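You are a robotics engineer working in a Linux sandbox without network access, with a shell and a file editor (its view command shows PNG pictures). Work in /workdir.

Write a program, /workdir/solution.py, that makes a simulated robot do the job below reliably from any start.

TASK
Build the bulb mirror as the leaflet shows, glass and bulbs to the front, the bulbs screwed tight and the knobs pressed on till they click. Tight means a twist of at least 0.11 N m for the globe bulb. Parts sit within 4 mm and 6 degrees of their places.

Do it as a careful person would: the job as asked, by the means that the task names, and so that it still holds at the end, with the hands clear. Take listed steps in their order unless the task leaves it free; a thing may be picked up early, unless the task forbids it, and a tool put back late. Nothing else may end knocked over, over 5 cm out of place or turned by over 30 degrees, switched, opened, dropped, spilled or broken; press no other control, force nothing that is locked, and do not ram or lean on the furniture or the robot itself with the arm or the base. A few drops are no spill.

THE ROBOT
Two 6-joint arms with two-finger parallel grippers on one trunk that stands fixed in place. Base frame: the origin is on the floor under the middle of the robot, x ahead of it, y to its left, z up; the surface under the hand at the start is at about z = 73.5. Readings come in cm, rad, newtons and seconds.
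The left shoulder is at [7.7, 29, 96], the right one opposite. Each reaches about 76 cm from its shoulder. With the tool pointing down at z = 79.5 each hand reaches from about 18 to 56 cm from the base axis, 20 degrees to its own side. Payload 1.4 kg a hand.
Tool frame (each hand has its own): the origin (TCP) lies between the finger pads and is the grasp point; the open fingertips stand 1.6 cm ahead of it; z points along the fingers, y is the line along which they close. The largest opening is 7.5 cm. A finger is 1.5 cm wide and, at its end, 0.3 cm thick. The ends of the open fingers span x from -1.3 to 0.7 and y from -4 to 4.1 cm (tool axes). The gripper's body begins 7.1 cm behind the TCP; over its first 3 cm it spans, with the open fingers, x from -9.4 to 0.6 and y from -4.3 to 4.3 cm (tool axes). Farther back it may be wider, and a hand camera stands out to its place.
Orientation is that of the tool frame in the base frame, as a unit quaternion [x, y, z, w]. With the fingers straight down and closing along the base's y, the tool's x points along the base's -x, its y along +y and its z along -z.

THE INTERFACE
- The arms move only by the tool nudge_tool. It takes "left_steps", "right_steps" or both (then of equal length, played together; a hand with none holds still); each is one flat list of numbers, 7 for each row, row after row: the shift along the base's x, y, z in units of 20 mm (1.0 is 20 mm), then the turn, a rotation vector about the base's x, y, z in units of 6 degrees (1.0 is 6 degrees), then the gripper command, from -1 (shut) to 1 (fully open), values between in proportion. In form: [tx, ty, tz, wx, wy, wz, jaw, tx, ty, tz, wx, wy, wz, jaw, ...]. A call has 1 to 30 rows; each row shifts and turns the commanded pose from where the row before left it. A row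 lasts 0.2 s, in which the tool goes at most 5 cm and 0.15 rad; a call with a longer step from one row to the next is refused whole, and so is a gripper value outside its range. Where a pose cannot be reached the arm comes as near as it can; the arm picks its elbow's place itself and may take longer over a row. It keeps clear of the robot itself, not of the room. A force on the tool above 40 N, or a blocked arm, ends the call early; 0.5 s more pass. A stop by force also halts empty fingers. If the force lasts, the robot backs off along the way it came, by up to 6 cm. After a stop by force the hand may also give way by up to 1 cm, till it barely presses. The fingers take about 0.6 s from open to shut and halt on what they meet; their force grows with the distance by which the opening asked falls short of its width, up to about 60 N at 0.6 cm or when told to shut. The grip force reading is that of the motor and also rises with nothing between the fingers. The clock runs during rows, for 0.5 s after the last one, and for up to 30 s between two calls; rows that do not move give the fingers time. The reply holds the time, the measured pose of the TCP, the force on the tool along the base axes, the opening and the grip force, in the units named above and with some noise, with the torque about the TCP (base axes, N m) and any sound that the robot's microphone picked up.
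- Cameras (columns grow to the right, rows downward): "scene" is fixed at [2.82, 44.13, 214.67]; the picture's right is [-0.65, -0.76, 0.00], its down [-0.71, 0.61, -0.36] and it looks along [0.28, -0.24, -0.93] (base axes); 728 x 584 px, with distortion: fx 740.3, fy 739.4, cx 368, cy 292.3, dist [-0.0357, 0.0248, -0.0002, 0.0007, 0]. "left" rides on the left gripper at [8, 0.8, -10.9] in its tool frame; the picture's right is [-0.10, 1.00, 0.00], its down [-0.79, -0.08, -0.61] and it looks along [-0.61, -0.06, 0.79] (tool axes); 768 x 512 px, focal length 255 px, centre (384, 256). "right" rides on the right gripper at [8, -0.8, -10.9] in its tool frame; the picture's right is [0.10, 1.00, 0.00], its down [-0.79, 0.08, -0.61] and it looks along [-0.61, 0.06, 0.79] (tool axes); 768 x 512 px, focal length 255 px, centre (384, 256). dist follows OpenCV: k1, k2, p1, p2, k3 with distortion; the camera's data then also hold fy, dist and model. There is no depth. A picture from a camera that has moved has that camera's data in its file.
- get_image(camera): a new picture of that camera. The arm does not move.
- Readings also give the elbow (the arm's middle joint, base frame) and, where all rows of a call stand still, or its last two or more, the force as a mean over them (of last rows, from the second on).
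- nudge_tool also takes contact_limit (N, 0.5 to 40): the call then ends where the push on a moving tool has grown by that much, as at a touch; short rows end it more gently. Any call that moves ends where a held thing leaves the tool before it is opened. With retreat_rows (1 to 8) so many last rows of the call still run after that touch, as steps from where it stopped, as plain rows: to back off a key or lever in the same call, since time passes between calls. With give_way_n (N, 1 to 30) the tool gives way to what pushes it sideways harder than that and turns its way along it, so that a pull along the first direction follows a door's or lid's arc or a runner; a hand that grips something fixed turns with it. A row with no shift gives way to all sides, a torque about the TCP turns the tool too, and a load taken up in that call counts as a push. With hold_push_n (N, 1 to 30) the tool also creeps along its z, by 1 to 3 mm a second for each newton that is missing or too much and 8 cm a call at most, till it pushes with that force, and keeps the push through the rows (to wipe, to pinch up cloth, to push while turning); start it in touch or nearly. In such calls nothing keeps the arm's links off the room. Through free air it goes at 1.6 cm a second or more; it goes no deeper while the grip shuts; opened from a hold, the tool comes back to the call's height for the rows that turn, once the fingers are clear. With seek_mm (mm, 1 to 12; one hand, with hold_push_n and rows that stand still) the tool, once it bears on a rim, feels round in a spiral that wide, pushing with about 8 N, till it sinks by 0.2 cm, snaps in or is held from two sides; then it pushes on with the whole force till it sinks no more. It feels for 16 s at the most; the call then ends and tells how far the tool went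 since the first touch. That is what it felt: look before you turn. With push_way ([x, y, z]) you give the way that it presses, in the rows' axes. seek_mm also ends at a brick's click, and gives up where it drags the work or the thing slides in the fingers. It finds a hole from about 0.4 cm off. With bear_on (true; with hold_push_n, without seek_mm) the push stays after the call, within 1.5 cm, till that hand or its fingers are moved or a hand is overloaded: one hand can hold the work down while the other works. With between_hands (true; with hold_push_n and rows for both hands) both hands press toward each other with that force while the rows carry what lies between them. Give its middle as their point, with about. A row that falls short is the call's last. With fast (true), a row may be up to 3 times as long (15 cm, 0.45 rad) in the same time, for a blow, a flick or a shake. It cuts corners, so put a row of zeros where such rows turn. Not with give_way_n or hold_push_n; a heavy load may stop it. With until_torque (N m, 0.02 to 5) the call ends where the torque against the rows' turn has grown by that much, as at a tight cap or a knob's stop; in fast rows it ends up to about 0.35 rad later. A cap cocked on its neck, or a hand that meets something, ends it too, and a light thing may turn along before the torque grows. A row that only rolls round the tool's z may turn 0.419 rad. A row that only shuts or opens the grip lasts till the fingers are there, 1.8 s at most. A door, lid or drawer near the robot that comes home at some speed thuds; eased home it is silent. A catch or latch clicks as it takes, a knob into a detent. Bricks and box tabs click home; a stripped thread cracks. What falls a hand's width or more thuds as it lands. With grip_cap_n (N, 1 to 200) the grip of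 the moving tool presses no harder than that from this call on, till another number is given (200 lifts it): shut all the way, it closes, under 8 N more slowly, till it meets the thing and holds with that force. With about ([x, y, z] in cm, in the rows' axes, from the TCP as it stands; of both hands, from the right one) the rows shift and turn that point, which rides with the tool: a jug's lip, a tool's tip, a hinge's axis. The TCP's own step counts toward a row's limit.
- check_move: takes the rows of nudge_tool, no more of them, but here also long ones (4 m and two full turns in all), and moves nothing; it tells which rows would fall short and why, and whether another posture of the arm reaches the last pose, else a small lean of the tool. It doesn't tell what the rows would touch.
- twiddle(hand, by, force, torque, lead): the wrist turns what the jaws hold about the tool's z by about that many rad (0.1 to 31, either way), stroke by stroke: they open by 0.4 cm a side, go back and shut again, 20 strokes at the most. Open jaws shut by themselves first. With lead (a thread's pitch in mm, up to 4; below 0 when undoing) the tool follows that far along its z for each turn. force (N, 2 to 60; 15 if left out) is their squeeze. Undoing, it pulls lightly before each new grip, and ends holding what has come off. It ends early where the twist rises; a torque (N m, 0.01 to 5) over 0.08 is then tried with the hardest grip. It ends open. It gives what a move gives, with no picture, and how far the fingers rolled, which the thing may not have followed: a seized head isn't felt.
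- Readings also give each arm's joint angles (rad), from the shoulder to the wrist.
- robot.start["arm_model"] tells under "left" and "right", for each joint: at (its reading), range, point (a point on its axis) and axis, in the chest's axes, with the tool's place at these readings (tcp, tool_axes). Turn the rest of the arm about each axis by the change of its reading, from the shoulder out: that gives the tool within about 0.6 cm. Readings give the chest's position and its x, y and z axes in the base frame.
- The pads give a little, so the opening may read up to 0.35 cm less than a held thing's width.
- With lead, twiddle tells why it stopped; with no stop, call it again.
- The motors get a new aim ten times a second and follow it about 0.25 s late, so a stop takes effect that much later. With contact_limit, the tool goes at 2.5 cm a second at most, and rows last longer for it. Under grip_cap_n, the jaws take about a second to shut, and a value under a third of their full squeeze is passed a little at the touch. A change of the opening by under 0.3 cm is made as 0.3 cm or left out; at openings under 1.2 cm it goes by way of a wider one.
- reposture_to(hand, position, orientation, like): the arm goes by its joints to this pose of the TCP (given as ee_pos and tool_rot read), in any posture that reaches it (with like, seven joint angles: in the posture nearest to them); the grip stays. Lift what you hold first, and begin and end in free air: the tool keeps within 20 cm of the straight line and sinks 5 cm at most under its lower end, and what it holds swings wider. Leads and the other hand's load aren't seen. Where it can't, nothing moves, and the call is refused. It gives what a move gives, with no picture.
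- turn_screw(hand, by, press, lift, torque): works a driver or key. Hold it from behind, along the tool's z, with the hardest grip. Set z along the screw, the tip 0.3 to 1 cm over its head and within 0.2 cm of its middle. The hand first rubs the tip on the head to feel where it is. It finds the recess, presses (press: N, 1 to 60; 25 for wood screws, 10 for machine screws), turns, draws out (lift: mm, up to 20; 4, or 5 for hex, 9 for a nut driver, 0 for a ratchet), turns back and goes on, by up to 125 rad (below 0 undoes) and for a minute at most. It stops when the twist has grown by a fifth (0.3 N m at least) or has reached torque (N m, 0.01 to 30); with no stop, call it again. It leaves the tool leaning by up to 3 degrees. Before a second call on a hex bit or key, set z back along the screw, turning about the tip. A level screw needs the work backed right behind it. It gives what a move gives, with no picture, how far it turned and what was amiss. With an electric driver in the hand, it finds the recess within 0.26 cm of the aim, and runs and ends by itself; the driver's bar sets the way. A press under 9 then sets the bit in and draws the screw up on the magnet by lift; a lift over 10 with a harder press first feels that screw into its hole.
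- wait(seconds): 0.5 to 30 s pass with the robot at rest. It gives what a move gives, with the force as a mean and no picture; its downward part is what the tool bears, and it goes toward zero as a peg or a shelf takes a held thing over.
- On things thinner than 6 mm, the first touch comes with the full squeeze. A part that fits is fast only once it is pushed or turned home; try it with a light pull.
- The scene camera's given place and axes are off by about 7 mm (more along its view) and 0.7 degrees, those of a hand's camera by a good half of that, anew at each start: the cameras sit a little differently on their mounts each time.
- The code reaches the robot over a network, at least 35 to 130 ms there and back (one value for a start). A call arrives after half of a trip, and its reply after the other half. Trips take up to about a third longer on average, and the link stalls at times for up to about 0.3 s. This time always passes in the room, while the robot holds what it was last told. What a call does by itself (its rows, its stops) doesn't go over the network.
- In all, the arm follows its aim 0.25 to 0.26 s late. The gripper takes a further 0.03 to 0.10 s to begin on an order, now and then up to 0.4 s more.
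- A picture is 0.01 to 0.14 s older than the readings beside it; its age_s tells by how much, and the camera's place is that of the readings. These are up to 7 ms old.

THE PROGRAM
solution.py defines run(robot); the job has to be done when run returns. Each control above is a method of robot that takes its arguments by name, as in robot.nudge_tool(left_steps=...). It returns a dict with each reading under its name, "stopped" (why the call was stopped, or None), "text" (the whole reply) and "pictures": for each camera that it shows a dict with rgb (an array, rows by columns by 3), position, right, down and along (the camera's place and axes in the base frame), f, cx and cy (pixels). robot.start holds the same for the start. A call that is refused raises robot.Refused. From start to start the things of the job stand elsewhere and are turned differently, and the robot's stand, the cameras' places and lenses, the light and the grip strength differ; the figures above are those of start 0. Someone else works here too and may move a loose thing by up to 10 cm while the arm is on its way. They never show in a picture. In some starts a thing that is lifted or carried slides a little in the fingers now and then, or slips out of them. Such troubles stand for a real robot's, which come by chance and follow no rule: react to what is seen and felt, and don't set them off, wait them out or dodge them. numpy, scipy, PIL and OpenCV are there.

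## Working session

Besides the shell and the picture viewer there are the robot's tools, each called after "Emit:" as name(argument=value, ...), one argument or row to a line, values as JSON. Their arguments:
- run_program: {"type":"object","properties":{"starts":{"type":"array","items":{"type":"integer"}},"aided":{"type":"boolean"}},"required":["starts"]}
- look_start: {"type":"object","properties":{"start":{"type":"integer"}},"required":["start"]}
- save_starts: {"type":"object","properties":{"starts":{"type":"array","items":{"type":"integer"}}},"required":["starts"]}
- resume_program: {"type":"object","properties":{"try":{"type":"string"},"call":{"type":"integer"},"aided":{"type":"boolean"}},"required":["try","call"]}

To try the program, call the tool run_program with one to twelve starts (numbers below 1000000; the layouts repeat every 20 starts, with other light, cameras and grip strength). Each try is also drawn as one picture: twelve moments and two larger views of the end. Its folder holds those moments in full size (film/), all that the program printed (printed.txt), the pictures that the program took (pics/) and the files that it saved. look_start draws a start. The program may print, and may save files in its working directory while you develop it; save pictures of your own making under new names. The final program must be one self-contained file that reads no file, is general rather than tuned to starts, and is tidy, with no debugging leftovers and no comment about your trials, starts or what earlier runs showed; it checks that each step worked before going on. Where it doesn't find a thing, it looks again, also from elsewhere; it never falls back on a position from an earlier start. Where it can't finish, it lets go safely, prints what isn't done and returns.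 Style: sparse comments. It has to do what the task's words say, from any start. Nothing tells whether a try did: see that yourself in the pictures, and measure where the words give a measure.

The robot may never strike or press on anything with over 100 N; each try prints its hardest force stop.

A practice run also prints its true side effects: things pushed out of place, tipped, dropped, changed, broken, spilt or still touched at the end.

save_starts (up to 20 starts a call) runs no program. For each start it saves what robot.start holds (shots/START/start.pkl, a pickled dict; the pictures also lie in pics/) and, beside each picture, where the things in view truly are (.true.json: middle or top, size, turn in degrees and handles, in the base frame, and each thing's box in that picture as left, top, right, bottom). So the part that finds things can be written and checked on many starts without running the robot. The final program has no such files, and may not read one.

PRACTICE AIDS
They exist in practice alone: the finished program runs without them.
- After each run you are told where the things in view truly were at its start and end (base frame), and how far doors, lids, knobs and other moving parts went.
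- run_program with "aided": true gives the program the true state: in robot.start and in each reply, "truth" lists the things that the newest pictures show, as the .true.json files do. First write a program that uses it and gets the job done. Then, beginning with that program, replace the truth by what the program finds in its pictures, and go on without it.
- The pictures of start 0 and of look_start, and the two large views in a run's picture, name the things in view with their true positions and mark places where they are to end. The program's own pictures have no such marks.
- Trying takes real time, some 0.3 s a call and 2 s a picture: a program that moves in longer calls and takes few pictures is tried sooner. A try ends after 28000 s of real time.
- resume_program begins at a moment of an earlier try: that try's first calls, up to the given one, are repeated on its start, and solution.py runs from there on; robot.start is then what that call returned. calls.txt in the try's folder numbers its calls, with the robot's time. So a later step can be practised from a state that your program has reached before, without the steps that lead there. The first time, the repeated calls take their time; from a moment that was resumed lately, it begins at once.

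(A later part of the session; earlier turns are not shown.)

Emit:
run_program(
  starts=[151,147,161,162,163,165,168,171,172,176,178,167],
  aided=false,
)

```text
start 151: the program ran to its end; ended at 2005 s after 1002 calls; force stops 0; side effects: none; picture: runs/033_start151/film.png
truly, at the start (base frame, cm): mirror base middle [35.2, 8.4, 75.5], turned 136.0 degrees; mirror post middle [38.5, 39.5, 76.0], turned -88.0 degrees; mirror post middle [38.7, 31.8, 76.0], turned -88.0 degrees; mirror top rail middle [37.6, 47.4, 76.0], turned 2.0 degrees; gold finial middle [22.5, 43.3, 75.5], turned -88.0 degrees; gold finial middle [22.8, 31.8, 75.5], turned -71.0 degrees; mirror pane middle [46.3, -23.3, 82.1], turned -91.0 degrees; globe bulb middle [29.4, -15.8, 77.3], turned -91.0 degrees; globe bulb middle [29.4, -23.2, 77.3], turned -91.0 degrees; globe bulb middle [29.3, -30.6, 77.3], turned -91.0 degrees; globe bulb middle [36.9, -15.9, 77.3], turned -91.0 degrees; globe bulb middle [36.9, -23.3, 77.3], turned -91.0 degrees; globe bulb middle [36.8, -30.7, 77.3], turned -91.0 degrees; control knob middle [22.9, -19.1, 74.8], turned -91.0 degrees; control knob middle [22.8, -27.1, 74.8], turned -91.0 degrees; bulb tray middle [34.9, -23.2, 74.8], turned -91.0 degrees
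truly, at the end (base frame, cm): mirror base middle [47.0, 5.2, 75.5], turned -90.0 degrees; mirror post middle [48.6, 15.7, 85.8], turned -90.0 degrees; mirror post middle [48.6, -5.3, 85.8], turned -90.0 degrees; mirror top rail middle [48.5, 5.2, 94.3], turned -90.0 degrees; gold finial middle [49.2, 15.7, 97.7], turned -166.0 degrees; gold finial middle [49.2, -5.3, 97.7], turned -90.0 degrees; mirror pane middle [49.6, 5.1, 84.4], turned -90.0 degrees; globe bulb middle [44.5, -5.3, 81.1], turned 90.0 degrees; globe bulb middle [44.5, 15.7, 88.7], turned 90.0 degrees; globe bulb middle [44.5, 15.7, 81.1], turned -90.0 degrees; globe bulb middle [44.5, 1.2, 94.3], turned -90.0 degrees; globe bulb middle [44.5, 9.2, 94.3], turned 90.0 degrees; globe bulb middle [44.5, -5.3, 88.7], turned 90.0 degrees; control knob middle [44.0, 9.1, 77.5], turned 44.0 degrees; control knob middle [44.0, 1.3, 77.5], turned -1.0 degrees; frame parts tray middle [35.6, 39.7, 74.3], turned -88.0 degrees
TROUBLE 418 NoPlan('the bulb cannot be fitted as it is held') orient < fit < fill < <lambda>
The mirror is built.
TIME 3221 165

start 147: the program ran to its end; ended at 2129 s after 1126 calls; force stops 0; side effects: none; picture: runs/033_start147/film.png
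truly, at the start (base frame, cm): mirror base middle [51.5, 9.5, 75.5], turned 176.0 degrees; mirror post middle [53.8, 45.6, 76.0], turned -88.0 degrees; mirror post middle [54.1, 37.9, 76.0], turned -88.0 degrees; mirror top rail middle [52.9, 53.5, 76.0], turned 2.0 degrees; gold finial middle [37.8, 49.4, 75.5], turned -88.0 degrees; gold finial middle [53.7, 29.1, 75.1], turned -156.0 degrees; mirror pane middle [62.1, -18.4, 82.1], turned -92.0 degrees; globe bulb middle [45.4, -10.5, 77.3], turned -92.0 degrees; globe bulb middle [45.1, -17.9, 77.3], turned -92.0 degrees; globe bulb middle [44.9, -25.3, 77.3], turned -92.0 degrees; globe bulb middle [52.9, -10.7, 77.3], turned -92.0 degrees; globe bulb middle [52.6, -18.1, 77.3], turned -92.0 degrees; globe bulb middle [52.4, -25.5, 77.3], turned -92.0 degrees; control knob middle [38.8, -13.7, 74.8], turned -92.0 degrees; control knob middle [38.5, -21.7, 74.8], turned -92.0 degrees; frame parts tray middle [51.0, 45.8, 74.3], turned -88.0 degrees
truly, at the end (base frame, cm): mirror base middle [54.9, 13.1, 75.5], turned -87.0 degrees; mirror post middle [55.8, 23.6, 85.8], turned -87.0 degrees; mirror post middle [57.1, 2.7, 85.8], turned -87.0 degrees; mirror top rail middle [56.4, 13.2, 94.3], turned -86.0 degrees; gold finial middle [57.8, 2.7, 97.7], turned -87.0 degrees; gold finial middle [56.4, 23.7, 97.7], turned 64.0 degrees; mirror pane middle [57.5, 13.2, 84.4], turned -86.0 degrees; globe bulb middle [51.7, 23.4, 88.7], turned -87.0 degrees; globe bulb middle [53.0, 2.4, 81.1], turned 93.0 degrees; globe bulb middle [51.7, 23.4, 81.1], turned -87.0 degrees; globe bulb middle [52.6, 8.9, 94.3], turned -86.0 degrees; globe bulb middle [52.1, 16.9, 94.3], turned 94.0 degrees; globe bulb middle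 [53.0, 2.4, 88.7], turned 93.0 degrees; control knob middle [52.1, 9.0, 77.5], turned -45.0 degrees; control knob middle [51.6, 16.8, 77.5], turned -101.0 degrees; frame parts tray middle [51.4, 45.7, 74.3], turned -88.0 degrees
TROUBLE 107 Lost('the post is not where it was') close_in < seize < pick < fetch < fill < <lambda>
The mirror is built.
TIME 3489 166

start 161: the program ran to its end; ended at 2087 s after 1023 calls; force stops 0; side effects: none; picture: runs/033_start161/film.png
truly, at the start (base frame, cm): mirror base middle [34.9, 12.2, 75.5], turned 24.0 degrees; mirror post middle [40.0, 44.9, 76.0], turned -90.0 degrees; mirror post middle [37.0, 37.7, 76.0], turned -82.0 degrees; mirror top rail middle [39.4, 52.8, 76.0], turned 0.0 degrees; gold finial middle [23.2, 45.6, 75.5], turned 33.0 degrees; gold finial middle [41.3, 28.5, 75.1], turned 26.0 degrees; mirror pane middle [46.0, -20.0, 82.1], turned -92.0 degrees; globe bulb middle [29.3, -12.0, 77.3], turned -92.0 degrees; globe bulb middle [29.0, -19.4, 77.3], turned -92.0 degrees; globe bulb middle [28.8, -26.7, 77.3], turned -92.0 degrees; globe bulb middle [36.8, -12.2, 77.3], turned -92.0 degrees; globe bulb middle [36.5, -19.6, 77.3], turned -92.0 degrees; globe bulb middle [36.3, -27.0, 77.3], turned -92.0 degrees; control knob middle [22.7, -15.1, 74.8], turned -92.0 degrees; control knob middle [22.4, -23.1, 74.8], turned -92.0 degrees; bulb tray middle [34.5, -19.5, 74.8], turned -92.0 degrees
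truly, at the end (base frame, cm): mirror base middle [48.4, 9.3, 75.5], turned -87.0 degrees; mirror post middle [50.5, -1.0, 85.8], turned -87.0 degrees; mirror post middle [49.4, 19.9, 85.8], turned -87.0 degrees; mirror top rail middle [49.9, 9.4, 94.3], turned -87.0 degrees; gold finial middle [50.0, 20.0, 97.7], turned 3.0 degrees; gold finial middle [51.1, -1.0, 97.7], turned 9.0 degrees; mirror pane middle [51.0, 9.5, 84.4], turned -87.0 degrees; globe bulb middle [45.3, 19.7, 88.7], turned 93.0 degrees; globe bulb middle [46.4, -1.2, 81.1], turned 93.0 degrees; globe bulb middle [45.3, 19.7, 81.1], turned 93.0 degrees; globe bulb middle [46.1, 5.2, 94.3], turned 93.0 degrees; globe bulb middle [45.6, 13.2, 94.3], turned 93.0 degrees; globe bulb middle [46.4, -1.2, 88.7], turned 93.0 degrees; control knob middle [45.2, 13.1, 77.5], turned 62.0 degrees; control knob middle [45.6, 5.3, 77.5], turned 62.0 degrees; frame parts tray middle [37.2, 45.2, 74.3], turned -90.0 degrees
TROUBLE 421 Lost('the knob is not where it was') close_in < seize < pick < fetch < fill < <lambda>
The mirror is built.
TIME 3248 179

start 162: the program ran to its end; ended at 1839 s after 903 calls; force stops 0; side effects: none; picture: runs/033_start162/film.png
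truly, at the start (base frame, cm): mirror base middle [42.3, 5.6, 75.5], turned -8.0 degrees; mirror post middle [42.4, 40.5, 76.0], turned -87.0 degrees; mirror post middle [42.9, 32.8, 76.0], turned -87.0 degrees; mirror top rail middle [41.3, 48.3, 76.0], turned 3.0 degrees; gold finial middle [26.3, 43.8, 75.5], turned -87.0 degrees; gold finial middle [26.4, 23.6, 75.1], turned -113.0 degrees; mirror pane middle [51.8, -24.5, 82.1], turned -90.0 degrees; globe bulb middle [34.8, -17.1, 77.3], turned -90.0 degrees; globe bulb middle [34.8, -24.5, 77.3], turned -90.0 degrees; globe bulb middle [34.8, -31.9, 77.3], turned -90.0 degrees; globe bulb middle [42.3, -17.1, 77.3], turned -90.0 degrees; globe bulb middle [42.3, -24.5, 77.3], turned -90.0 degrees; globe bulb middle [42.3, -31.9, 77.3], turned -90.0 degrees; control knob middle [28.3, -20.5, 74.8], turned -90.0 degrees; control knob middle [28.3, -28.5, 74.8], turned -90.0 degrees; bulb tray middle [40.3, -24.5, 74.8], turned -90.0 degrees
truly, at the end (base frame, cm): mirror base middle [50.8, 4.7, 75.5], turned -81.0 degrees; mirror post middle [50.7, 15.3, 85.8], turned -81.0 degrees; mirror post middle [54.0, -5.4, 85.8], turned -81.0 degrees; mirror top rail middle [52.4, 4.9, 94.3], turned -81.0 degrees; gold finial middle [51.3, 15.4, 97.8], turned -113.0 degrees; gold finial middle [54.7, -5.3, 97.8], turned -169.0 degrees; mirror pane middle [53.4, 5.1, 84.4], turned -81.0 degrees; globe bulb middle [46.7, 14.7, 88.7], turned 99.0 degrees; globe bulb middle [50.0, -6.0, 81.1], turned 99.0 degrees; globe bulb middle [46.7, 14.7, 81.1], turned 99.0 degrees; globe bulb middle [49.0, 0.3, 94.3], turned 99.0 degrees; globe bulb middle [47.7, 8.2, 94.3], turned 99.0 degrees; globe bulb middle [50.0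, -6.0, 88.7], turned 99.0 degrees; control knob middle [47.2, 8.1, 77.5], turned -22.0 degrees; control knob middle [48.5, 0.4, 77.5], turned -156.0 degrees; frame parts tray middle [39.5, 40.6, 74.3], turned -87.0 degrees
The mirror is built.
TIME 2960 151

start 163: the program ran to its end; ended at 1958 s after 986 calls; force stops 0; side effects: none; picture: runs/033_start163/film.png
truly, at the start (base frame, cm): mirror base middle [34.5, 0.7, 75.5], turned -122.0 degrees; mirror post middle [34.8, 37.4, 76.0], turned 97.0 degrees; mirror post middle [37.6, 28.6, 76.0], turned -92.0 degrees; mirror top rail middle [37.5, 44.2, 76.0], turned -2.0 degrees; gold finial middle [28.5, 19.5, 75.1], turned 168.0 degrees; gold finial middle [40.7, 19.4, 75.1], turned 154.0 degrees; mirror pane middle [47.5, -31.1, 82.1], turned -91.0 degrees; globe bulb middle [30.7, -23.3, 77.3], turned -91.0 degrees; globe bulb middle [30.6, -30.7, 77.3], turned -91.0 degrees; globe bulb middle [30.4, -38.1, 77.3], turned -91.0 degrees; globe bulb middle [38.2, -23.4, 77.3], turned -91.0 degrees; globe bulb middle [38.1, -30.8, 77.3], turned -91.0 degrees; globe bulb middle [37.9, -38.2, 77.3], turned -91.0 degrees; control knob middle [23.5, -28.2, 74.8], turned 92.0 degrees; control knob middle [23.7, -32.6, 74.8], turned 80.0 degrees; bulb tray middle [36.1, -30.8, 74.8], turned -91.0 degrees
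truly, at the end (base frame, cm): mirror base middle [49.6, 2.8, 75.5], turned -88.0 degrees; mirror post middle [50.7, 13.3, 85.8], turned -88.0 degrees; mirror post middle [51.5, -7.7, 85.8], turned -88.0 degrees; mirror top rail middle [51.1, 2.8, 94.3], turned -88.0 degrees; gold finial middle [52.1, -7.6, 97.7], turned 62.0 degrees; gold finial middle [51.4, 13.4, 97.7], turned 2.0 degrees; mirror pane middle [52.2, 2.8, 84.4], turned -88.0 degrees; globe bulb middle [46.7, 13.2, 88.7], turned 92.0 degrees; globe bulb middle [47.4, -7.8, 81.1], turned 92.0 degrees; globe bulb middle [46.7, 13.2, 81.1], turned 92.0 degrees; globe bulb middle [47.2, -1.3, 94.3], turned 92.0 degrees; globe bulb middle [46.9, 6.7, 94.3], turned 92.0 degrees; globe bulb middle [47.4, -7.8, 88.7], turned 92.0 degrees; control knob middle [46.4, 6.6, 77.5], turned -131.0 degrees; control knob middle [46.7, -1.2, 77.5], turned 140.0 degrees; frame parts tray middle [35.1, 36.7, 74.3], turned -92.0 degrees
The mirror is built.
TIME 3119 173

start 165: the program did not end by itself; ended at 330 s after 169 calls; force stops 1, the hardest at 43 N; side effects: none; picture: runs/033_start165/film.png
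truly, at the start (base frame, cm): mirror base middle [37.8, -1.6, 75.5], turned -94.0 degrees; mirror post middle [39.0, 27.7, 76.0], turned -90.0 degrees; mirror post middle [39.0, 20.0, 76.0], turned -90.0 degrees; mirror top rail middle [38.4, 35.6, 76.0], turned 0.0 degrees; gold finial middle [22.4, 33.5, 75.5], turned -46.0 degrees; gold finial middle [24.6, 17.8, 75.5], turned 25.0 degrees; mirror pane middle [47.6, -34.0, 82.1], turned -91.0 degrees; globe bulb middle [30.7, -26.2, 77.3], turned -91.0 degrees; globe bulb middle [30.6, -33.6, 77.3], turned -91.0 degrees; globe bulb middle [30.4, -41.0, 77.3], turned -91.0 degrees; globe bulb middle [38.2, -26.4, 77.3], turned -91.0 degrees; globe bulb middle [38.1, -33.8, 77.3], turned -91.0 degrees; globe bulb middle [37.9, -41.2, 77.3], turned -91.0 degrees; control knob middle [24.1, -29.5, 74.8], turned -91.0 degrees; control knob middle [24.1, -36.6, 74.8], turned -131.0 degrees; bulb tray middle [36.1, -33.7, 74.8], turned -91.0 degrees
truly, at the end (base frame, cm): mirror base middle [45.9, -4.4, 75.5], turned -96.0 degrees; mirror post middle [46.3, -15.0, 85.8], turned -96.0 degrees; mirror post middle [48.5, 5.8, 85.9], turned -96.0 degrees; mirror top rail middle [38.4, 35.6, 76.0], turned 0.0 degrees; gold finial middle [22.4, 33.5, 75.5], turned -46.0 degrees; gold finial middle [24.6, 17.8, 75.5], turned 25.0 degrees; mirror pane middle [47.6, -34.0, 82.1], turned -91.0 degrees; globe bulb middle [30.6, -33.6, 77.3], turned -91.0 degrees; globe bulb middle [30.4, -41.0, 77.3], turned -91.0 degrees; mirror leaflet middle [67.7, -3.8, 86.8], turned -98.0 degrees; frame parts tray middle [36.2, 28.0, 74.3], turned -90.0 degrees; bulb tray middle [36.1, -33.7, 74.8], turned -91.0 degrees
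TROUBLE 58 Lost('the post is not where it was') reach_in < close_in < seize < pick < fetch < fill < <lambda>
TROUBLE 65 Failed('the post has been moved') close_in < seize < pick < fetch < fill < <lambda>
TROUBLE 168 NoPlan('there is no place for the mirror from which a pane can be fitted') choose_stand < relocate < fill < <lambda>
TROUBLE 169 NoPlan('there is no place for the mirror from which a pane can be fitted') choose_stand < relocate < fill < <lambda>
WATCHDOG 169

start 168: the program ran to its end; ended at 134 s after 40 calls; force stops 0; side effects: none; picture: runs/033_start168/film.png
truly, at the start (base frame, cm): mirror base middle [50.3, 1.2, 75.5], turned -93.0 degrees; mirror post middle [51.7, 32.6, 76.0], turned -84.0 degrees; mirror post middle [55.6, 25.1, 76.2], turned -98.0 degrees; mirror top rail middle [50.2, 40.4, 76.0], turned 6.0 degrees; gold finial middle [36.4, 19.9, 75.5], turned 169.0 degrees; gold finial middle [40.7, 20.2, 75.5], turned -179.0 degrees; mirror pane middle [61.8, -29.5, 82.1], turned -90.0 degrees; globe bulb middle [44.8, -22.1, 77.3], turned -90.0 degrees; globe bulb middle [44.8, -29.5, 77.3], turned -90.0 degrees; globe bulb middle [44.8, -36.9, 77.3], turned -90.0 degrees; globe bulb middle [52.3, -22.1, 77.3], turned -90.0 degrees; globe bulb middle [52.3, -29.5, 77.3], turned -90.0 degrees; globe bulb middle [52.3, -36.9, 77.3], turned -90.0 degrees; control knob middle [38.3, -25.5, 74.8], turned -90.0 degrees; control knob middle [38.3, -33.5, 74.8], turned -90.0 degrees; frame parts tray middle [48.8, 32.6, 74.3], turned -84.0 degrees
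truly, at the end (base frame, cm): mirror base middle [60.3, 1.5, 75.5], turned -93.0 degrees; mirror post middle [51.7, 32.6, 76.0], turned -84.0 degrees; mirror post middle [55.6, 25.1, 76.2], turned -98.0 degrees; mirror top rail middle [50.2, 40.4, 76.0], turned 6.0 degrees; gold finial middle [36.4, 19.9, 75.5], turned 169.0 degrees; gold finial middle [40.7, 20.2, 75.5], turned -179.0 degrees; mirror pane middle [61.8, -29.5, 82.1], turned -90.0 degrees; globe bulb middle [44.8, -22.1, 77.3], turned -90.0 degrees; globe bulb middle [44.8, -29.5, 77.3], turned -90.0 degrees; globe bulb middle [44.8, -36.9, 77.3], turned -90.0 degrees; globe bulb middle [52.3, -22.1, 77.3], turned -90.0 degrees; globe bulb middle [52.3, -29.5, 77.3], turned -90.0 degrees; globe bulb middle [52.3, -36.9, 77.3], turned -90.0 degrees; control knob middle [38.3, -25.5, 74.8], turned -90.0 degrees; control knob middle [38.3, -33.5, 74.8], turned -90.0 degrees; frame parts tray middle [48.8, 32.6, 74.3], turned -84.0 degrees
TROUBLE 34 Lost('the base is not where it was') close_in < drag < slide_base < relocate < fill < <lambda>
TROUBLE 38 NoPlan('there is no place for the mirror from which a post can be fitted') choose_stand < relocate < fill < <lambda>
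TROUBLE 38 NoPlan('there is no place for the mirror from which a post can be fitted') choose_stand < relocate < fill < <lambda>
TROUBLE 38 NoPlan('there is no place for the mirror from which a post can be fitted') choose_stand < relocate < fill < <lambda>
TROUBLE 38 NoPlan('there is no place for the mirror from which a post can be fitted') choose_stand < relocate < fill < <lambda>
TROUBLE 38 NoPlan('there is no place for the mirror from which a post can be fitted') choose_stand < relocate < fill < <lambda>
TROUBLE 38 NoPlan('there is no place for the mirror from which a post can be fitted') choose_stand < relocate < fill < <lambda>
TROUBLE 38 NoPlan('there is no place for the mirror from which a post can be fitted') choose_stand < relocate < fill < <lambda>
TROUBLE 38 NoPlan('there is no place for the mirror from which a post can be fitted') choose_stand < relocate < fill < <lambda>
Not done: still to fit: post, post, pane, rail, finial, finial, knob, knob, bulb, bulb, bulb, bulb, bulb, bulb.
TIME 193 57

start 171: the program ran to its end; ended at 1927 s after 970 calls; force stops 0; side effects: none; picture: runs/033_start171/film.png
truly, at the start (base frame, cm): mirror base middle [35.2, 8.4, 75.5], turned 136.0 degrees; mirror post middle [38.5, 39.5, 76.0], turned -88.0 degrees; mirror post middle [38.7, 31.8, 76.0], turned -88.0 degrees; mirror top rail middle [37.5, 47.4, 76.0], turned 2.0 degrees; gold finial middle [22.7, 31.8, 75.5], turned -71.0 degrees; mirror pane middle [46.4, -23.3, 82.1], turned -91.0 degrees; globe bulb middle [29.4, -15.8, 77.3], turned -91.0 degrees; globe bulb middle [29.4, -23.2, 77.3], turned -91.0 degrees; globe bulb middle [29.3, -30.6, 77.3], turned -91.0 degrees; globe bulb middle [36.9, -15.8, 77.3], turned -91.0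 degrees; globe bulb middle [36.9, -23.2, 77.3], turned -91.0 degrees; globe bulb middle [36.8, -30.6, 77.3], turned -91.0 degrees; control knob middle [22.9, -19.1, 74.8], turned -91.0 degrees; control knob middle [22.8, -27.1, 74.8], turned -91.0 degrees; bulb tray middle [34.9, -23.2, 74.8], turned -91.0 degrees; frame parts tray middle [35.6, 39.7, 74.3], turned -88.0 degrees
truly, at the end (base frame, cm): mirror base middle [47.2, 5.7, 75.5], turned -89.0 degrees; mirror post middle [48.5, 16.2, 85.8], turned -88.0 degrees; mirror post middle [49.1, -4.8, 85.8], turned -89.0 degrees; mirror top rail middle [48.8, 5.7, 94.3], turned -88.0 degrees; gold finial middle [49.8, -4.8, 97.7], turned 116.0 degrees; gold finial middle [49.2, 16.2, 97.7], turned -132.0 degrees; mirror pane middle [49.8, 5.7, 84.4], turned -88.0 degrees; globe bulb middle [44.4, 16.1, 81.1], turned 92.0 degrees; globe bulb middle [26.1, 50.9, 75.8], turned 147.0 degrees; globe bulb middle [45.0, -4.9, 81.1], turned 91.0 degrees; globe bulb middle [44.6, 9.5, 94.3], turned 92.0 degrees; globe bulb middle [45.0, -4.9, 88.7], turned 91.0 degrees; globe bulb middle [44.4, 16.1, 88.7], turned 92.0 degrees; control knob middle [44.1, 9.5, 77.5], turned 45.0 degrees; control knob middle [44.3, 1.7, 77.5], turned -1.0 degrees; frame parts tray middle [35.6, 39.7, 74.3], turned -88.0 degrees
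TROUBLE 195 Lost('the pane is not where it was') leave < fit < fill < <lambda>
TROUBLE 272 Failed('the finial has been moved') close_in < seize < pick < fetch < fill < <lambda>
TROUBLE 277 Lost('the finial is not where it was') close_in < seize < pick < fetch < fill < <lambda>
TROUBLE 641 Lost('the bulb is not where it was') clasp < screw_in < insert < fit < fill < <lambda>
TROUBLE 673 Failed('the bulb cannot be found') recover
TROUBLE 934 Missing('a bulb is missing') fill < <lambda>
TROUBLE 964 Missing('a bulb is missing') fill < <lambda>
Not done: still to fit: bulb.
TIME 2967 184

start 172: the program ran to its end; ended at 1784 s after 899 calls; force stops 0; side effects: none; picture: runs/033_start172/film.png
truly, at the start (base frame, cm): mirror base middle [41.7, 4.9, 75.5], turned 154.0 degrees; mirror post middle [44.6, 39.7, 76.0], turned -87.0 degrees; mirror post middle [45.0, 32.0, 76.0], turned -87.0 degrees; mirror top rail middle [43.4, 47.6, 76.0], turned 3.0 degrees; gold finial middle [28.5, 43.1, 75.5], turned -87.0 degrees; gold finial middle [28.1, 38.7, 75.5], turned 44.0 degrees; mirror pane middle [51.8, -24.5, 82.1], turned -90.0 degrees; globe bulb middle [34.8, -17.1, 77.3], turned -90.0 degrees; globe bulb middle [34.8, -24.5, 77.3], turned -90.0 degrees; globe bulb middle [34.8, -31.9, 77.3], turned -90.0 degrees; globe bulb middle [42.3, -17.1, 77.3], turned -90.0 degrees; globe bulb middle [42.3, -24.5, 77.3], turned -90.0 degrees; globe bulb middle [42.3, -31.9, 77.3], turned -90.0 degrees; control knob middle [28.3, -20.5, 74.8], turned -90.0 degrees; control knob middle [26.3, -26.6, 74.8], turned -138.0 degrees; bulb tray middle [40.3, -24.5, 74.8], turned -90.0 degrees
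truly, at the end (base frame, cm): mirror base middle [52.2, 3.4, 75.5], turned -82.0 degrees; mirror post middle [55.2, -6.8, 85.8], turned -82.0 degrees; mirror post middle [52.3, 14.0, 85.8], turned -82.0 degrees; mirror top rail middle [53.8, 3.6, 94.3], turned -82.0 degrees; gold finial middle [55.9, -6.7, 97.8], turned -85.0 degrees; gold finial middle [52.9, 14.1, 97.8], turned 143.0 degrees; mirror pane middle [54.8, 3.7, 84.4], turned -82.0 degrees; globe bulb middle [48.3, 13.4, 88.7], turned 98.0 degrees; globe bulb middle [51.2, -7.4, 81.1], turned 98.0 degrees; globe bulb middle [48.3, 13.4, 81.1], turned 98.0 degrees; globe bulb middle [50.3, -0.9, 94.3], turned 98.0 degrees; globe bulb middle [49.2, 7.0, 94.3], turned 98.0 degrees; globe bulb middle [51.2, -7.4, 88.7], turned 98.0 degrees; control knob middle [48.7, 6.8, 77.5], turned 54.0 degrees; control knob middle [49.8, -0.9, 77.5], turned -6.0 degrees; frame parts tray middle [41.7, 39.9, 74.3], turned -87.0 degrees
TROUBLE 315 Lost('the finial is not where it was') leave < fit < fill < <lambda>
The mirror is built.
TIME 2926 165

start 176: the program ran to its end; ended at 2124 s after 1013 calls; force stops 0; side effects: none; picture: runs/033_start176/film.png
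truly, at the start (base frame, cm): mirror base middle [35.2, 1.6, 75.5], turned -109.0 degrees; mirror post middle [37.8, 34.9, 76.0], turned -86.0 degrees; mirror post middle [38.3, 27.2, 76.0], turned -86.0 degrees; mirror top rail middle [36.7, 42.7, 76.0], turned 4.0 degrees; gold finial middle [21.7, 38.2, 75.5], turned -86.0 degrees; gold finial middle [22.3, 22.8, 75.5], turned 23.0 degrees; mirror pane middle [46.0, -30.6, 82.1], turned -89.0 degrees; globe bulb middle [28.8, -23.5, 77.3], turned -89.0 degrees; globe bulb middle [29.0, -30.9, 77.3], turned -89.0 degrees; globe bulb middle [29.1, -38.3, 77.3], turned -89.0 degrees; globe bulb middle [36.3, -23.4, 77.3], turned -89.0 degrees; globe bulb middle [36.5, -30.8, 77.3], turned -89.0 degrees; globe bulb middle [36.6, -38.2, 77.3], turned -89.0 degrees; control knob middle [22.4, -27.1, 74.8], turned -89.0 degrees; control knob middle [21.5, -33.6, 74.8], turned 130.0 degrees; bulb tray middle [34.5, -30.8, 74.8], turned -89.0 degrees
truly, at the end (base frame, cm): mirror base middle [47.0, 4.6, 75.5], turned -90.0 degrees; mirror post middle [48.6, -5.9, 85.8], turned -90.0 degrees; mirror post middle [48.5, 15.1, 85.8], turned -90.0 degrees; mirror top rail middle [48.5, 4.6, 94.3], turned -89.0 degrees; gold finial middle [49.1, 15.1, 97.7], turned 120.0 degrees; gold finial middle [49.3, -5.9, 97.7], turned 1.0 degrees; mirror pane middle [61.1, -2.5, 73.7], turned -90.0 degrees; globe bulb middle [44.4, 15.1, 88.7], turned 90.0 degrees; globe bulb middle [44.4, 15.1, 81.1], turned 90.0 degrees; globe bulb middle [44.5, -5.9, 81.1], turned 90.0 degrees; globe bulb middle [44.5, 0.5, 94.3], turned 91.0 degrees; globe bulb middle [44.4, 8.5, 94.3], turned 90.0 degrees; globe bulb middle [44.5, -5.9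, 88.7], turned 90.0 degrees; control knob middle [44.0, 8.4, 77.5], turned 46.0 degrees; control knob middle [44.0, 0.6, 77.5], turned -4.0 degrees; frame parts tray middle [34.9, 35.0, 74.3], turned -86.0 degrees
TROUBLE 471 NoPlan('the bulb cannot be fitted as it is held') orient < fit < fill < <lambda>
TROUBLE 1007 Lost('the pane is not where it was') inspect
TROUBLE 1011 NoPlan('there is no place for the mirror from which a pane can be fitted') choose_stand < relocate < fill < <lambda>
TROUBLE 1011 NoPlan('there is no place for the mirror from which a pane can be fitted') choose_stand < relocate < fill < <lambda>
TROUBLE 1011 NoPlan('there is no place for the mirror from which a pane can be fitted') choose_stand < relocate < fill < <lambda>
TROUBLE 1011 NoPlan('there is no place for the mirror from which a pane can be fitted') choose_stand < relocate < fill < <lambda>
TROUBLE 1011 NoPlan('there is no place for the mirror from which a pane can be fitted') choose_stand < relocate < fill < <lambda>
TROUBLE 1011 NoPlan('there is no place for the mirror from which a pane can be fitted') choose_stand < relocate < fill < <lambda>
TROUBLE 1011 NoPlan('there is no place for the mirror from which a pane can be fitted') choose_stand < relocate < fill < <lambda>
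TROUBLE 1011 NoPlan('there is no place for the mirror from which a pane can be fitted') choose_stand < relocate < fill < <lambda>
TROUBLE 1011 NoPlan('there is no place for the mirror from which a pane can be fitted') choose_stand < relocate < fill < <lambda>
Not done: still to fit: pane.
TIME 3374 254

start 178: the program did not end by itself; ended at 438 s after 216 calls; force stops 0; side effects: none; picture: runs/033_start178/film.png
truly, at the start (base frame, cm): mirror base middle [55.7, 17.6, 75.5], turned -104.0 degrees; mirror post middle [54.6, 51.5, 76.0], turned -86.0 degrees; mirror post middle [55.1, 43.9, 76.0], turned -86.0 degrees; mirror top rail middle [53.4, 59.4, 76.0], turned 4.0 degrees; gold finial middle [38.4, 51.6, 75.5], turned 141.0 degrees; gold finial middle [43.1, 33.2, 75.1], turned -89.0 degrees; mirror pane middle [61.3, -12.8, 82.1], turned -86.0 degrees; globe bulb middle [43.9, -6.5, 77.3], turned -86.0 degrees; globe bulb middle [44.4, -13.9, 77.3], turned -86.0 degrees; globe bulb middle [44.8, -21.3, 77.3], turned -86.0 degrees; globe bulb middle [51.4, -6.0, 77.3], turned -86.0 degrees; globe bulb middle [51.8, -13.4, 77.3], turned -86.0 degrees; globe bulb middle [52.3, -20.8, 77.3], turned -86.0 degrees; control knob middle [37.6, -10.3, 74.8], turned -86.0 degrees; control knob middle [38.1, -18.3, 74.8], turned -86.0 degrees; folded shorts middle [49.4, -69.5, 75.9], turned -89.0 degrees
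truly, at the end (base frame, cm): mirror base middle [63.9, 18.4, 75.5], turned -88.0 degrees; mirror post middle [65.1, 28.9, 85.8], turned -88.0 degrees; mirror post middle [65.7, 7.9, 85.8], turned -88.0 degrees; mirror top rail middle [43.1, 58.6, 76.0], turned 4.0 degrees; gold finial middle [28.1, 50.7, 75.5], turned 141.0 degrees; gold finial middle [30.1, 45.5, 75.5], turned -119.0 degrees; mirror pane middle [61.3, -12.8, 82.1], turned -86.0 degrees; globe bulb middle [43.9, -6.5, 77.3], turned -86.0 degrees; globe bulb middle [44.4, -13.9, 77.3], turned -86.0 degrees; globe bulb middle [44.8, -21.3, 77.3], turned -86.0 degrees; globe bulb middle [51.4, -6.0, 77.3], turned -86.0 degrees; globe bulb middle [51.8, -13.4, 77.3], turned -86.0 degrees; globe bulb middle [52.3, -20.8, 77.3], turned -86.0 degrees; mirror leaflet middle [81.4, 12.0, 86.8], turned -88.0 degrees; frame parts tray middle [41.4, 50.8, 74.3], turned -86.0 degrees; bulb tray middle [49.8, -13.6, 74.8], turned -86.0 degrees
TROUBLE 84 Failed('the post has been moved') close_in < seize < pick < fetch < fill < <lambda>
TROUBLE 215 NoPlan('there is no place for the mirror from which a pane can be fitted') choose_stand < relocate < fill < <lambda>
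TROUBLE 216 NoPlan('there is no place for the mirror from which a pane can be fitted') choose_stand < relocate < fill < <lambda>
TROUBLE 216 NoPlan('there is no place for the mirror from which a pane can be fitted') choose_stand < relocate < fill < <lambda>
TROUBLE 216 NoPlan('there is no place for the mirror from which a pane can be fitted') choose_stand < relocate < fill < <lambda>
WATCHDOG 216

start 167: the program ran to its end; ended at 2255 s after 1110 calls; force stops 0; side effects: none; picture: runs/033_start167/film.png
truly, at the start (base frame, cm): mirror base middle [51.5, 9.5, 75.5], turned 176.0 degrees; mirror post middle [53.8, 45.6, 76.0], turned -88.0 degrees; mirror post middle [54.1, 37.9, 76.0], turned -88.0 degrees; mirror top rail middle [52.9, 53.5, 76.0], turned 2.0 degrees; gold finial middle [37.8, 49.4, 75.5], turned -88.0 degrees; gold finial middle [53.7, 29.1, 75.1], turned -156.0 degrees; mirror pane middle [62.1, -18.4, 82.1], turned -92.0 degrees; globe bulb middle [45.4, -10.5, 77.3], turned -92.0 degrees; globe bulb middle [45.1, -17.9, 77.3], turned -92.0 degrees; globe bulb middle [44.9, -25.3, 77.3], turned -92.0 degrees; globe bulb middle [52.9, -10.7, 77.3], turned -92.0 degrees; globe bulb middle [52.6, -18.1, 77.3], turned -92.0 degrees; globe bulb middle [52.4, -25.5, 77.3], turned -92.0 degrees; control knob middle [38.8, -13.7, 74.8], turned -92.0 degrees; control knob middle [38.5, -21.7, 74.8], turned -92.0 degrees; folded shorts middle [49.4, -74.5, 75.9], turned -89.0 degrees
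truly, at the end (base frame, cm): mirror base middle [59.5, 12.3, 75.5], turned -83.0 degrees; mirror post middle [59.7, 22.9, 85.8], turned -83.0 degrees; mirror post middle [62.4, 2.1, 85.8], turned -83.0 degrees; mirror top rail middle [61.1, 12.5, 94.3], turned 97.0 degrees; gold finial middle [63.1, 2.2, 97.7], turned -82.0 degrees; gold finial middle [60.4, 23.1, 97.7], turned -112.0 degrees; mirror pane middle [62.1, 12.6, 84.4], turned -83.0 degrees; globe bulb middle [55.7, 22.4, 81.1], turned -83.0 degrees; globe bulb middle [55.7, 22.4, 88.7], turned -83.0 degrees; globe bulb middle [58.4, 1.6, 81.1], turned 97.0 degrees; globe bulb middle [57.6, 8.1, 94.3], turned 97.0 degrees; globe bulb middle [56.5, 16.0, 94.3], turned 97.0 degrees; globe bulb middle [58.4, 1.6, 88.7], turned 97.0 degrees; control knob middle [57.0, 8.0, 77.5], turned -130.0 degrees; control knob middle [56.0, 15.8, 77.5], turned -98.0 degrees; frame parts tray middle [51.4, 45.7, 74.3], turned -89.0 degrees
TROUBLE 235 Lost('the finial is not where it was') close_in < seize < pick < relay < clear_way < relocate < fill < <lambda>
TROUBLE 573 NoPlan('no hand can fit the bulb') fill < <lambda>
The mirror is built.
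TIME 3632 197
```

```bash
cd /workdir && for s in 165 168 178; do echo "== $s"; grep -v "^  look\|^near\|^seen\|^press\|^haul\|^reach\|^wriggled\|^left\|^push\|^checkpoint" runs/033_start$s/log.txt | cut -c1-190 | tail -32; done; head -12 runs/033_start165/hang.txt runs/033_start178/hang.txt | cut -c1-120
```

```text
== 165
  found frame tray [34.11 26.74 73.5 ] -91.0 
  found bulb tray [ 35.84 -34.02  73.5 ] -93.0 
  found base [39.36 -2.11 73.48] -96.0 
  found rail [39.95 35.06 75.48] -1.0 
  found post [28.96 27.34 75.47] -91.0 
  found post [28.69 19.65 75.41] -91.0 
  found finial [25.71 17.49 73.89] 0.0 
  found finial [25.72 17.43 73.88] -0.0 again
  found finial [23.64 33.23 73.89] 0.0 
  found finial [23.58 33.24 73.9 ] 0.0 again
  found knob [ 24.32 -36.92  73.89] 0.0 
  found knob [ 24.35 -36.83  73.89] 0.0 again
  found knob [ 24.35 -29.78  73.9 ] -0.0 
  found knob [ 24.33 -29.75  73.89] 0.0 again
STAND [37.63 -3.22] -20.0 3
drag left 7 7
SEAT 0 post left
   !57 stopped in row 7 (left hand): the force on the tool passed its limit at 43 N (the readings 
TROUBLE 58 Lost('the post is not where it was') reach_in < close_in < seize < pick < fetch < fill < <lambda>
SEAT 0 post left
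TROUBLE 65 Failed('the post has been moved') close_in < seize < pick < fetch < fill < <lambda>
STAND [47.63 -5.22] -9.999999999999984 2
drag right 15 15
drag right 3 3
SEAT 0 post left
grasp post 103 [ 0.01  0.09 -0.06] [-0.21  0.22  0.29]
SEAT 1 post left
grasp post 139 [-0.04 -0.02 -0.05] [ 0.03 -0.04  0.07]
TROUBLE 168 NoPlan('there is no place for the mirror from which a pane can be fitted') choose_stand < relocate < fill < <lambda>
TROUBLE 169 NoPlan('there is no place for the mirror from which a pane can be fitted') choose_stand < relocate < fill < <lambda>
WATCHDOG 169
== 168
  found base [51.01  1.54 73.5 ] -92.0 
  found frame tray [48.59 32.79 73.49] -82.0 
  found bulb tray [ 50.89 -29.24  73.51] -89.0 
  found rail [49.53 40.33 75.46] 7.0 
  found post [39.64 31.18 75.48] -83.0 
  found post [43.58 26.51 75.42] -97.0 
  found finial [40.07 20.05 73.89] 0.0 
  found finial [40.1  20.11 73.89] -0.0 again
  found finial [35.72 19.74 73.89] -0.0 
  found finial [35.69 19.76 73.89] -0.0 again
  found knob [ 37.8  -25.67  73.9 ] 0.0 
  found knob [ 37.88 -25.67  73.92] 0.0 again
  found knob [ 37.92 -33.68  73.91] 0.0 
  found knob [ 37.74 -33.62  73.92] 0.0 again
STAND [39.02  1.55] -20.0 3
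drag left 17 17
TROUBLE 34 Lost('the base is not where it was') close_in < drag < slide_base < relocate < fill < <lambda>
  found base [59.67  1.38 73.45] -93.0 
TROUBLE 38 NoPlan('there is no place for the mirror from which a post can be fitted') choose_stand < relocate < fill < <lambda>
TROUBLE 38 NoPlan('there is no place for the mirror from which a post can be fitted') choose_stand < relocate < fill < <lambda>
TROUBLE 38 NoPlan('there is no place for the mirror from which a post can be fitted') choose_stand < relocate < fill < <lambda>
TROUBLE 38 NoPlan('there is no place for the mirror from which a post can be fitted') choose_stand < relocate < fill < <lambda>
TROUBLE 38 NoPlan('there is no place for the mirror from which a post can be fitted') choose_stand < relocate < fill < <lambda>
TROUBLE 38 NoPlan('there is no place for the mirror from which a post can be fitted') choose_stand < relocate < fill < <lambda>
TROUBLE 38 NoPlan('there is no place for the mirror from which a post can be fitted') choose_stand < relocate < fill < <lambda>
TROUBLE 38 NoPlan('there is no place for the mirror from which a post can be fitted') choose_stand < relocate < fill < <lambda>
Not done: still to fit: post, post, pane, rail, finial, finial, knob, knob, bulb, bulb, bulb, bulb, bulb, bulb.
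TIME 193 57
== 178
  found knob [36.99 -9.88 73.93] 0.0 
  found knob [36.98 -9.89 73.91] 0.0 again
STAND [46.21 17.45] 30.00000000000001 14
grasp finial 38 [-0.03 -0.05 -0.  ] [ 0.56 -0.17 -0.15]
drag left 17 17
SEAT 0 post left
drag left 19 19
TROUBLE 84 Failed('the post has been moved') close_in < seize < pick < fetch < fill < <lambda>
SEAT 0 post left
grasp post 92 [ 0.01 -0.04  0.18] [ 0.61  0.15 -0.58]
STAND [62.21 17.45] -9.213864076586628e-15 1
shove left [-6.4 -6. ] 1 16
   !130 stopped in row 8 (left hand): the force on the tool changed by as much as was asked; the c 
guess [ 46.44  17.48 -62.34]
truly [ 46.56  17.55 -63.88]
shove left [-9.6 -6. ] 1 8
   !144 stopped in row 7 (left hand): the force on the tool changed by as much as was asked; the c 
guess [ 49.03  18.03 -73.95]
truly [ 48.77  18.46 -73.72]
shove left [-3.2 -6. ] 1 20
guess [ 62.15  18.36 -87.16]
truly [ 62.62  19.96 -87.85]
shove left [-14.5   0. ] 0 3
guess [ 62.71  17.91 -87.86]
truly [ 62.62  18.44 -87.53]
SEAT 1 post left
grasp post 187 [ 0.02  0.08 -0.1 ] [-0.2   0.2   0.03]
TROUBLE 215 NoPlan('there is no place for the mirror from which a pane can be fitted') choose_stand < relocate < fill < <lambda>
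TROUBLE 216 NoPlan('there is no place for the mirror from which a pane can be fitted') choose_stand < relocate < fill < <lambda>
TROUBLE 216 NoPlan('there is no place for the mirror from which a pane can be fitted') choose_stand < relocate < fill < <lambda>
TROUBLE 216 NoPlan('there is no place for the mirror from which a pane can be fitted') choose_stand < relocate < fill < <lambda>
WATCHDOG 216
==> runs/033_start165/hang.txt <==
Current thread 0x00007f726f9ff6c0 (most recent call first):
  File "solution.py", line 3183 in loop

Thread 0x00007f72870b0780 (most recent call first):
  File "solution.py", line 923 in distance_to
  File "solution.py", line 1040 in clearance
  File "solution.py", line 1584 in comfort
  File "solution.py", line 1852 in choose_handle

==> runs/033_start178/hang.txt <==
Current thread 0x00007fa4181ff6c0 (most recent call first):
  File "solution.py", line 3183 in loop

Thread 0x00007fa42f1d0780 (most recent call first):
  File "solution.py", line 926 in distance_to
  File "solution.py", line 946 in room_for
  File "solution.py", line 1750 in leeway
  File "solution.py", line 1753 in fits
```

```bash
cd /workdir && awk '/^SEAT 2 /,/^SEAT 3 /' runs/033_start176/log.txt | cut -c1-200 | tail -50
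```

```text
grasp pane 127 [-0.1  -0.1   0.06] [ 0.07 -0.03  0.18]
  look 130 r po0.78/1/1 bu0.49/1/1 bu0.72/1/0 bu0.72/1/0 bu0.75/0/0 ba0.92/0/0 bu0.67/1/0 kn0.78/0/0 po0.75/0/0 pa0.65/1/10
checkpoint fetched 130 t 271.4
  look 132 r ba0.88/1/2 po0.78/1/0 fr0.78/1/0 pa0.69/0/5
  look 135 l po0.73/1/1 ba0.79/2/1 po0.77/2/1 fr0.78/1/0 ra0.76/3/0 pa0.91/2/2
seen 135 d [ 0.36  0.24 17.23] [ 0.5 -0.6  0. ] sd [0.4 0.7 0.5] F [-0.55  1.48 -0.4 ] gap 0.34
  look 138 l po0.70/2/2 ba0.89/2/1 po0.66/1/0 bu0.80/0/0 bu0.73/1/0 bu0.53/1/0 kn0.86/1/0 bu0.86/0/0 kn0.84/0/0 bu0.58/0/0 pa0.67/4/1
seen 138 d [ 0.42  0.03 17.29] [ 0.2 -0.8  0.4] sd [0.4 0.4 0.4] F [-0.23  0.89 -0.8 ] gap 0.34
  look 140 r ba0.88/1/1 po0.80/0/0 fi0.72/0/0 fr0.76/1/0 pa0.73/0/2
  look 141 l ba0.88/0/0 po0.66/1/0 po0.71/1/0 bu0.56/1/0 kn0.86/1/0 bu0.72/0/0 kn0.84/0/0 bu0.70/0/0 bu0.86/0/0 bu0.58/0/0 pa0.74/1/1
near 142 d [-0.1  -0.09 16.31] [-0.1  0.2 -0.2] sd [0.6 0.6 0.5] F [-0.97  2.37  1.8 ] gap 0.34
near 143 d [-0.19 -0.2  16.32] [-0.2  0.2  0.1] sd [0.7 0.7 0.8] F [ 1.15 -1.46 -3.5 ] gap 0.34
near 144 d [ 0.01  0.02 16.35] [0.1 0.2 0.2] sd [0.7 0.8 0.8] F [-0.66 -1.42 -2.6 ] gap 0.34
checkpoint lined up 144 t 307.2
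press 145 d [ 0.05 -0.02 15.97] [-0.2 -0.   0.1] sd [0.7 0.8 0.6] F [-0.75  1.48  0.8 ] gap 0.34 1.8
press 146 d [ 0.05 -0.01 15.92] [0.2 0.3 0.1] sd [0.7 0.8 0.7] F [-1.32  0.66  5.7 ] gap 0.34 6.7
wriggled 148 d [-0.39  1.89 16.12] [ 2.8  0.5 -0.6] sd [1.1 1.4 1.1] F [-0.45  1.69 -0.7 ] gap 0.34
  look 149 r ba0.88/1/2 fr0.80/1/0 pa0.76/1/10
  look 150 l ba0.91/0/0 po0.66/0/0 po0.39/2/0 bu0.60/1/0 kn0.85/1/0 bu0.78/0/0 kn0.83/0/0 bu0.69/1/0 bu0.82/0/0 bu0.56/0/0 pa0.61/1/2
press 151 d [ 0.02  0.87 15.96] [ 1.6 -0.1 -0. ] sd [1.  0.9 0.8] F [-1.19  2.76  3.4 ] gap 0.34 4.4
press 152 d [-0.29  0.68 15.83] [1.3 0.6 0.1] sd [1.  1.  0.9] F [0.98 0.63 4.  ] gap 0.34 5.0
wriggled 154 d [ 0.1   0.83 16.16] [ 1.4 -0.   0. ] sd [1.2 1.3 1.1] F [-1.48  2.66  0.  ] gap 0.34
  look 155 r ba0.87/1/2 fr0.81/1/0 pa0.78/0/10
  look 156 l ba0.90/0/0 po0.66/0/0 po0.57/2/0 bu0.60/1/0 kn0.83/0/0 bu0.73/0/0 kn0.81/0/0 bu0.69/1/0 bu0.82/0/0 bu0.59/0/0 pa0.66/2/2
press 157 d [ 0.48  0.51 15.84] [ 0.9 -1.  -0.3] sd [0.8 0.7 0.7] F [ 0.68  0.52 -1.4 ] gap 0.34 -0.4
press 158 d [-0.15  0.44 15.68] [ 0.8  0.4 -0.2] sd [0.8 0.8 0.8] F [-1.24  1.36  5.6 ] gap 0.34 6.6
wriggled 160 d [ 0.81  1.51 15.36] [ 2.3 -1.6 -0.6] sd [1.2 1.3 1.1] F [ 0.67 -2.28 -3.  ] gap 0.34
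  look 161 r ba0.89/0/2 fr0.81/1/0 pa0.79/1/10
  look 162 l ba0.87/1/0 po0.65/2/0 po0.60/2/0 bu0.67/1/0 kn0.83/0/0 bu0.66/0/0 kn0.74/0/0 bu0.66/0/0 bu0.80/0/0 bu0.57/0/0 pa0.66/2/2
press 163 d [ 0.24  0.62 15.09] [ 1.1 -0.7  0.2] sd [1.  0.8 0.8] F [-0.95  1.67  0.8 ] gap 0.34 1.8
press 164 d [-0.15  0.59 12.61] [1.  0.5 0.1] sd [1.1 1.1 1. ] F [-0.1  3.3 -0.4] gap 0.34 0.6
press 165 d [-0.15  0.56 10.35] [ 0.8  0.4 -0. ] sd [1.1 1.2 1. ] F [-1.19  2.96  0.  ] gap 0.34 1.0
press 166 d [-0.1   0.55  7.95] [0.9 0.3 0.1] sd [1.2 1.3 1.1] F [ 0.97  4.03 -0.9 ] gap 0.34 0.1
press 167 d [-0.05  0.56  5.45] [1.2 0.1 0.1] sd [1.2 1.3 1.1] F [0.62 2.72 0.3 ] gap 0.34 1.3
press 168 d [0.03 0.61 2.99] [ 1.  -0.3 -0.1] sd [1.2 1.4 1.1] F [3.89 0.52 0.  ] gap 0.34 1.0
press 169 d [0.08 0.59 0.52] [ 1.  -0.2  0.3] sd [1.3 1.4 1.1] F [2.26 1.27 0.1 ] gap 0.34 1.1
press 170 d [0.1  0.55 0.25] [ 1.  -0.2  0.2] sd [1.3 1.4 1.1] F [1.04 5.03 0.9 ] gap 0.36 1.9
press 171 d [0.12 0.53 0.05] [ 0.8 -0.   0.1] sd [1.3 1.4 1.1] F [4.22 2.53 6.2 ] gap 0.36 7.2
wriggled 173 d [0.56 1.12 0.43] [ 2.2 -1.2  0.2] sd [1.3 1.5 1.1] F [-0.9   0.07 -1.8 ] gap 0.34
  look 174 r po0.10/1/4 po0.71/2/1 fr0.75/1/1 ra0.83/2/0 ba0.76/2/0 pa0.72/0/11
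  look 175 l ba0.89/0/0 po0.23/0/0 po0.52/2/0 bu0.63/1/0 kn0.81/1/0 bu0.60/0/0 kn0.79/0/0 bu0.68/0/0 bu0.84/1/0 bu0.49/0/0
press 176 d [0.12 1.27 0.31] [ 2.1 -0.2 -0.2] sd [2.4 1.1 2.1] F [ 0.38  0.71 -0.2 ] gap 0.34 0.8
press 177 d [0.1  1.12 0.14] [ 1.8 -0.  -0.3] sd [2.4 1.2 2.1] F [1.96 1.46 3.9 ] gap 0.34 4.9
  look 179 l bu0.62/0/0 kn0.80/1/0 ba0.89/0/1 bu0.61/0/0 kn0.77/0/0 bu0.66/0/0 bu0.83/0/0 po0.33/3/0 po0.66/3/2 bu0.46/0/0
pressed 179 d [0.31 1.22 0.11] [2.  0.  0.1] sd [6.1 2.2 4. ] F [1.16 1.14 0.9 ] gap 0.34
  look 183 r ba0.85/0/2 fi0.78/0/1 po0.60/1/4 po0.83/1/1 fr0.70/1/0 pa0.56/2/3
left 183 d [-0.07  0.06  0.  ] [-0.8  0.1  0.7] sd [0.4 0.6 1.8] F [-0.1  0.1 -0.6] gap 1.35 0.0
checkpoint done 183 t 370.1
STAND [35.07 -1.1 ] -1.9577746282144672 1
SEAT 3 rail left
```

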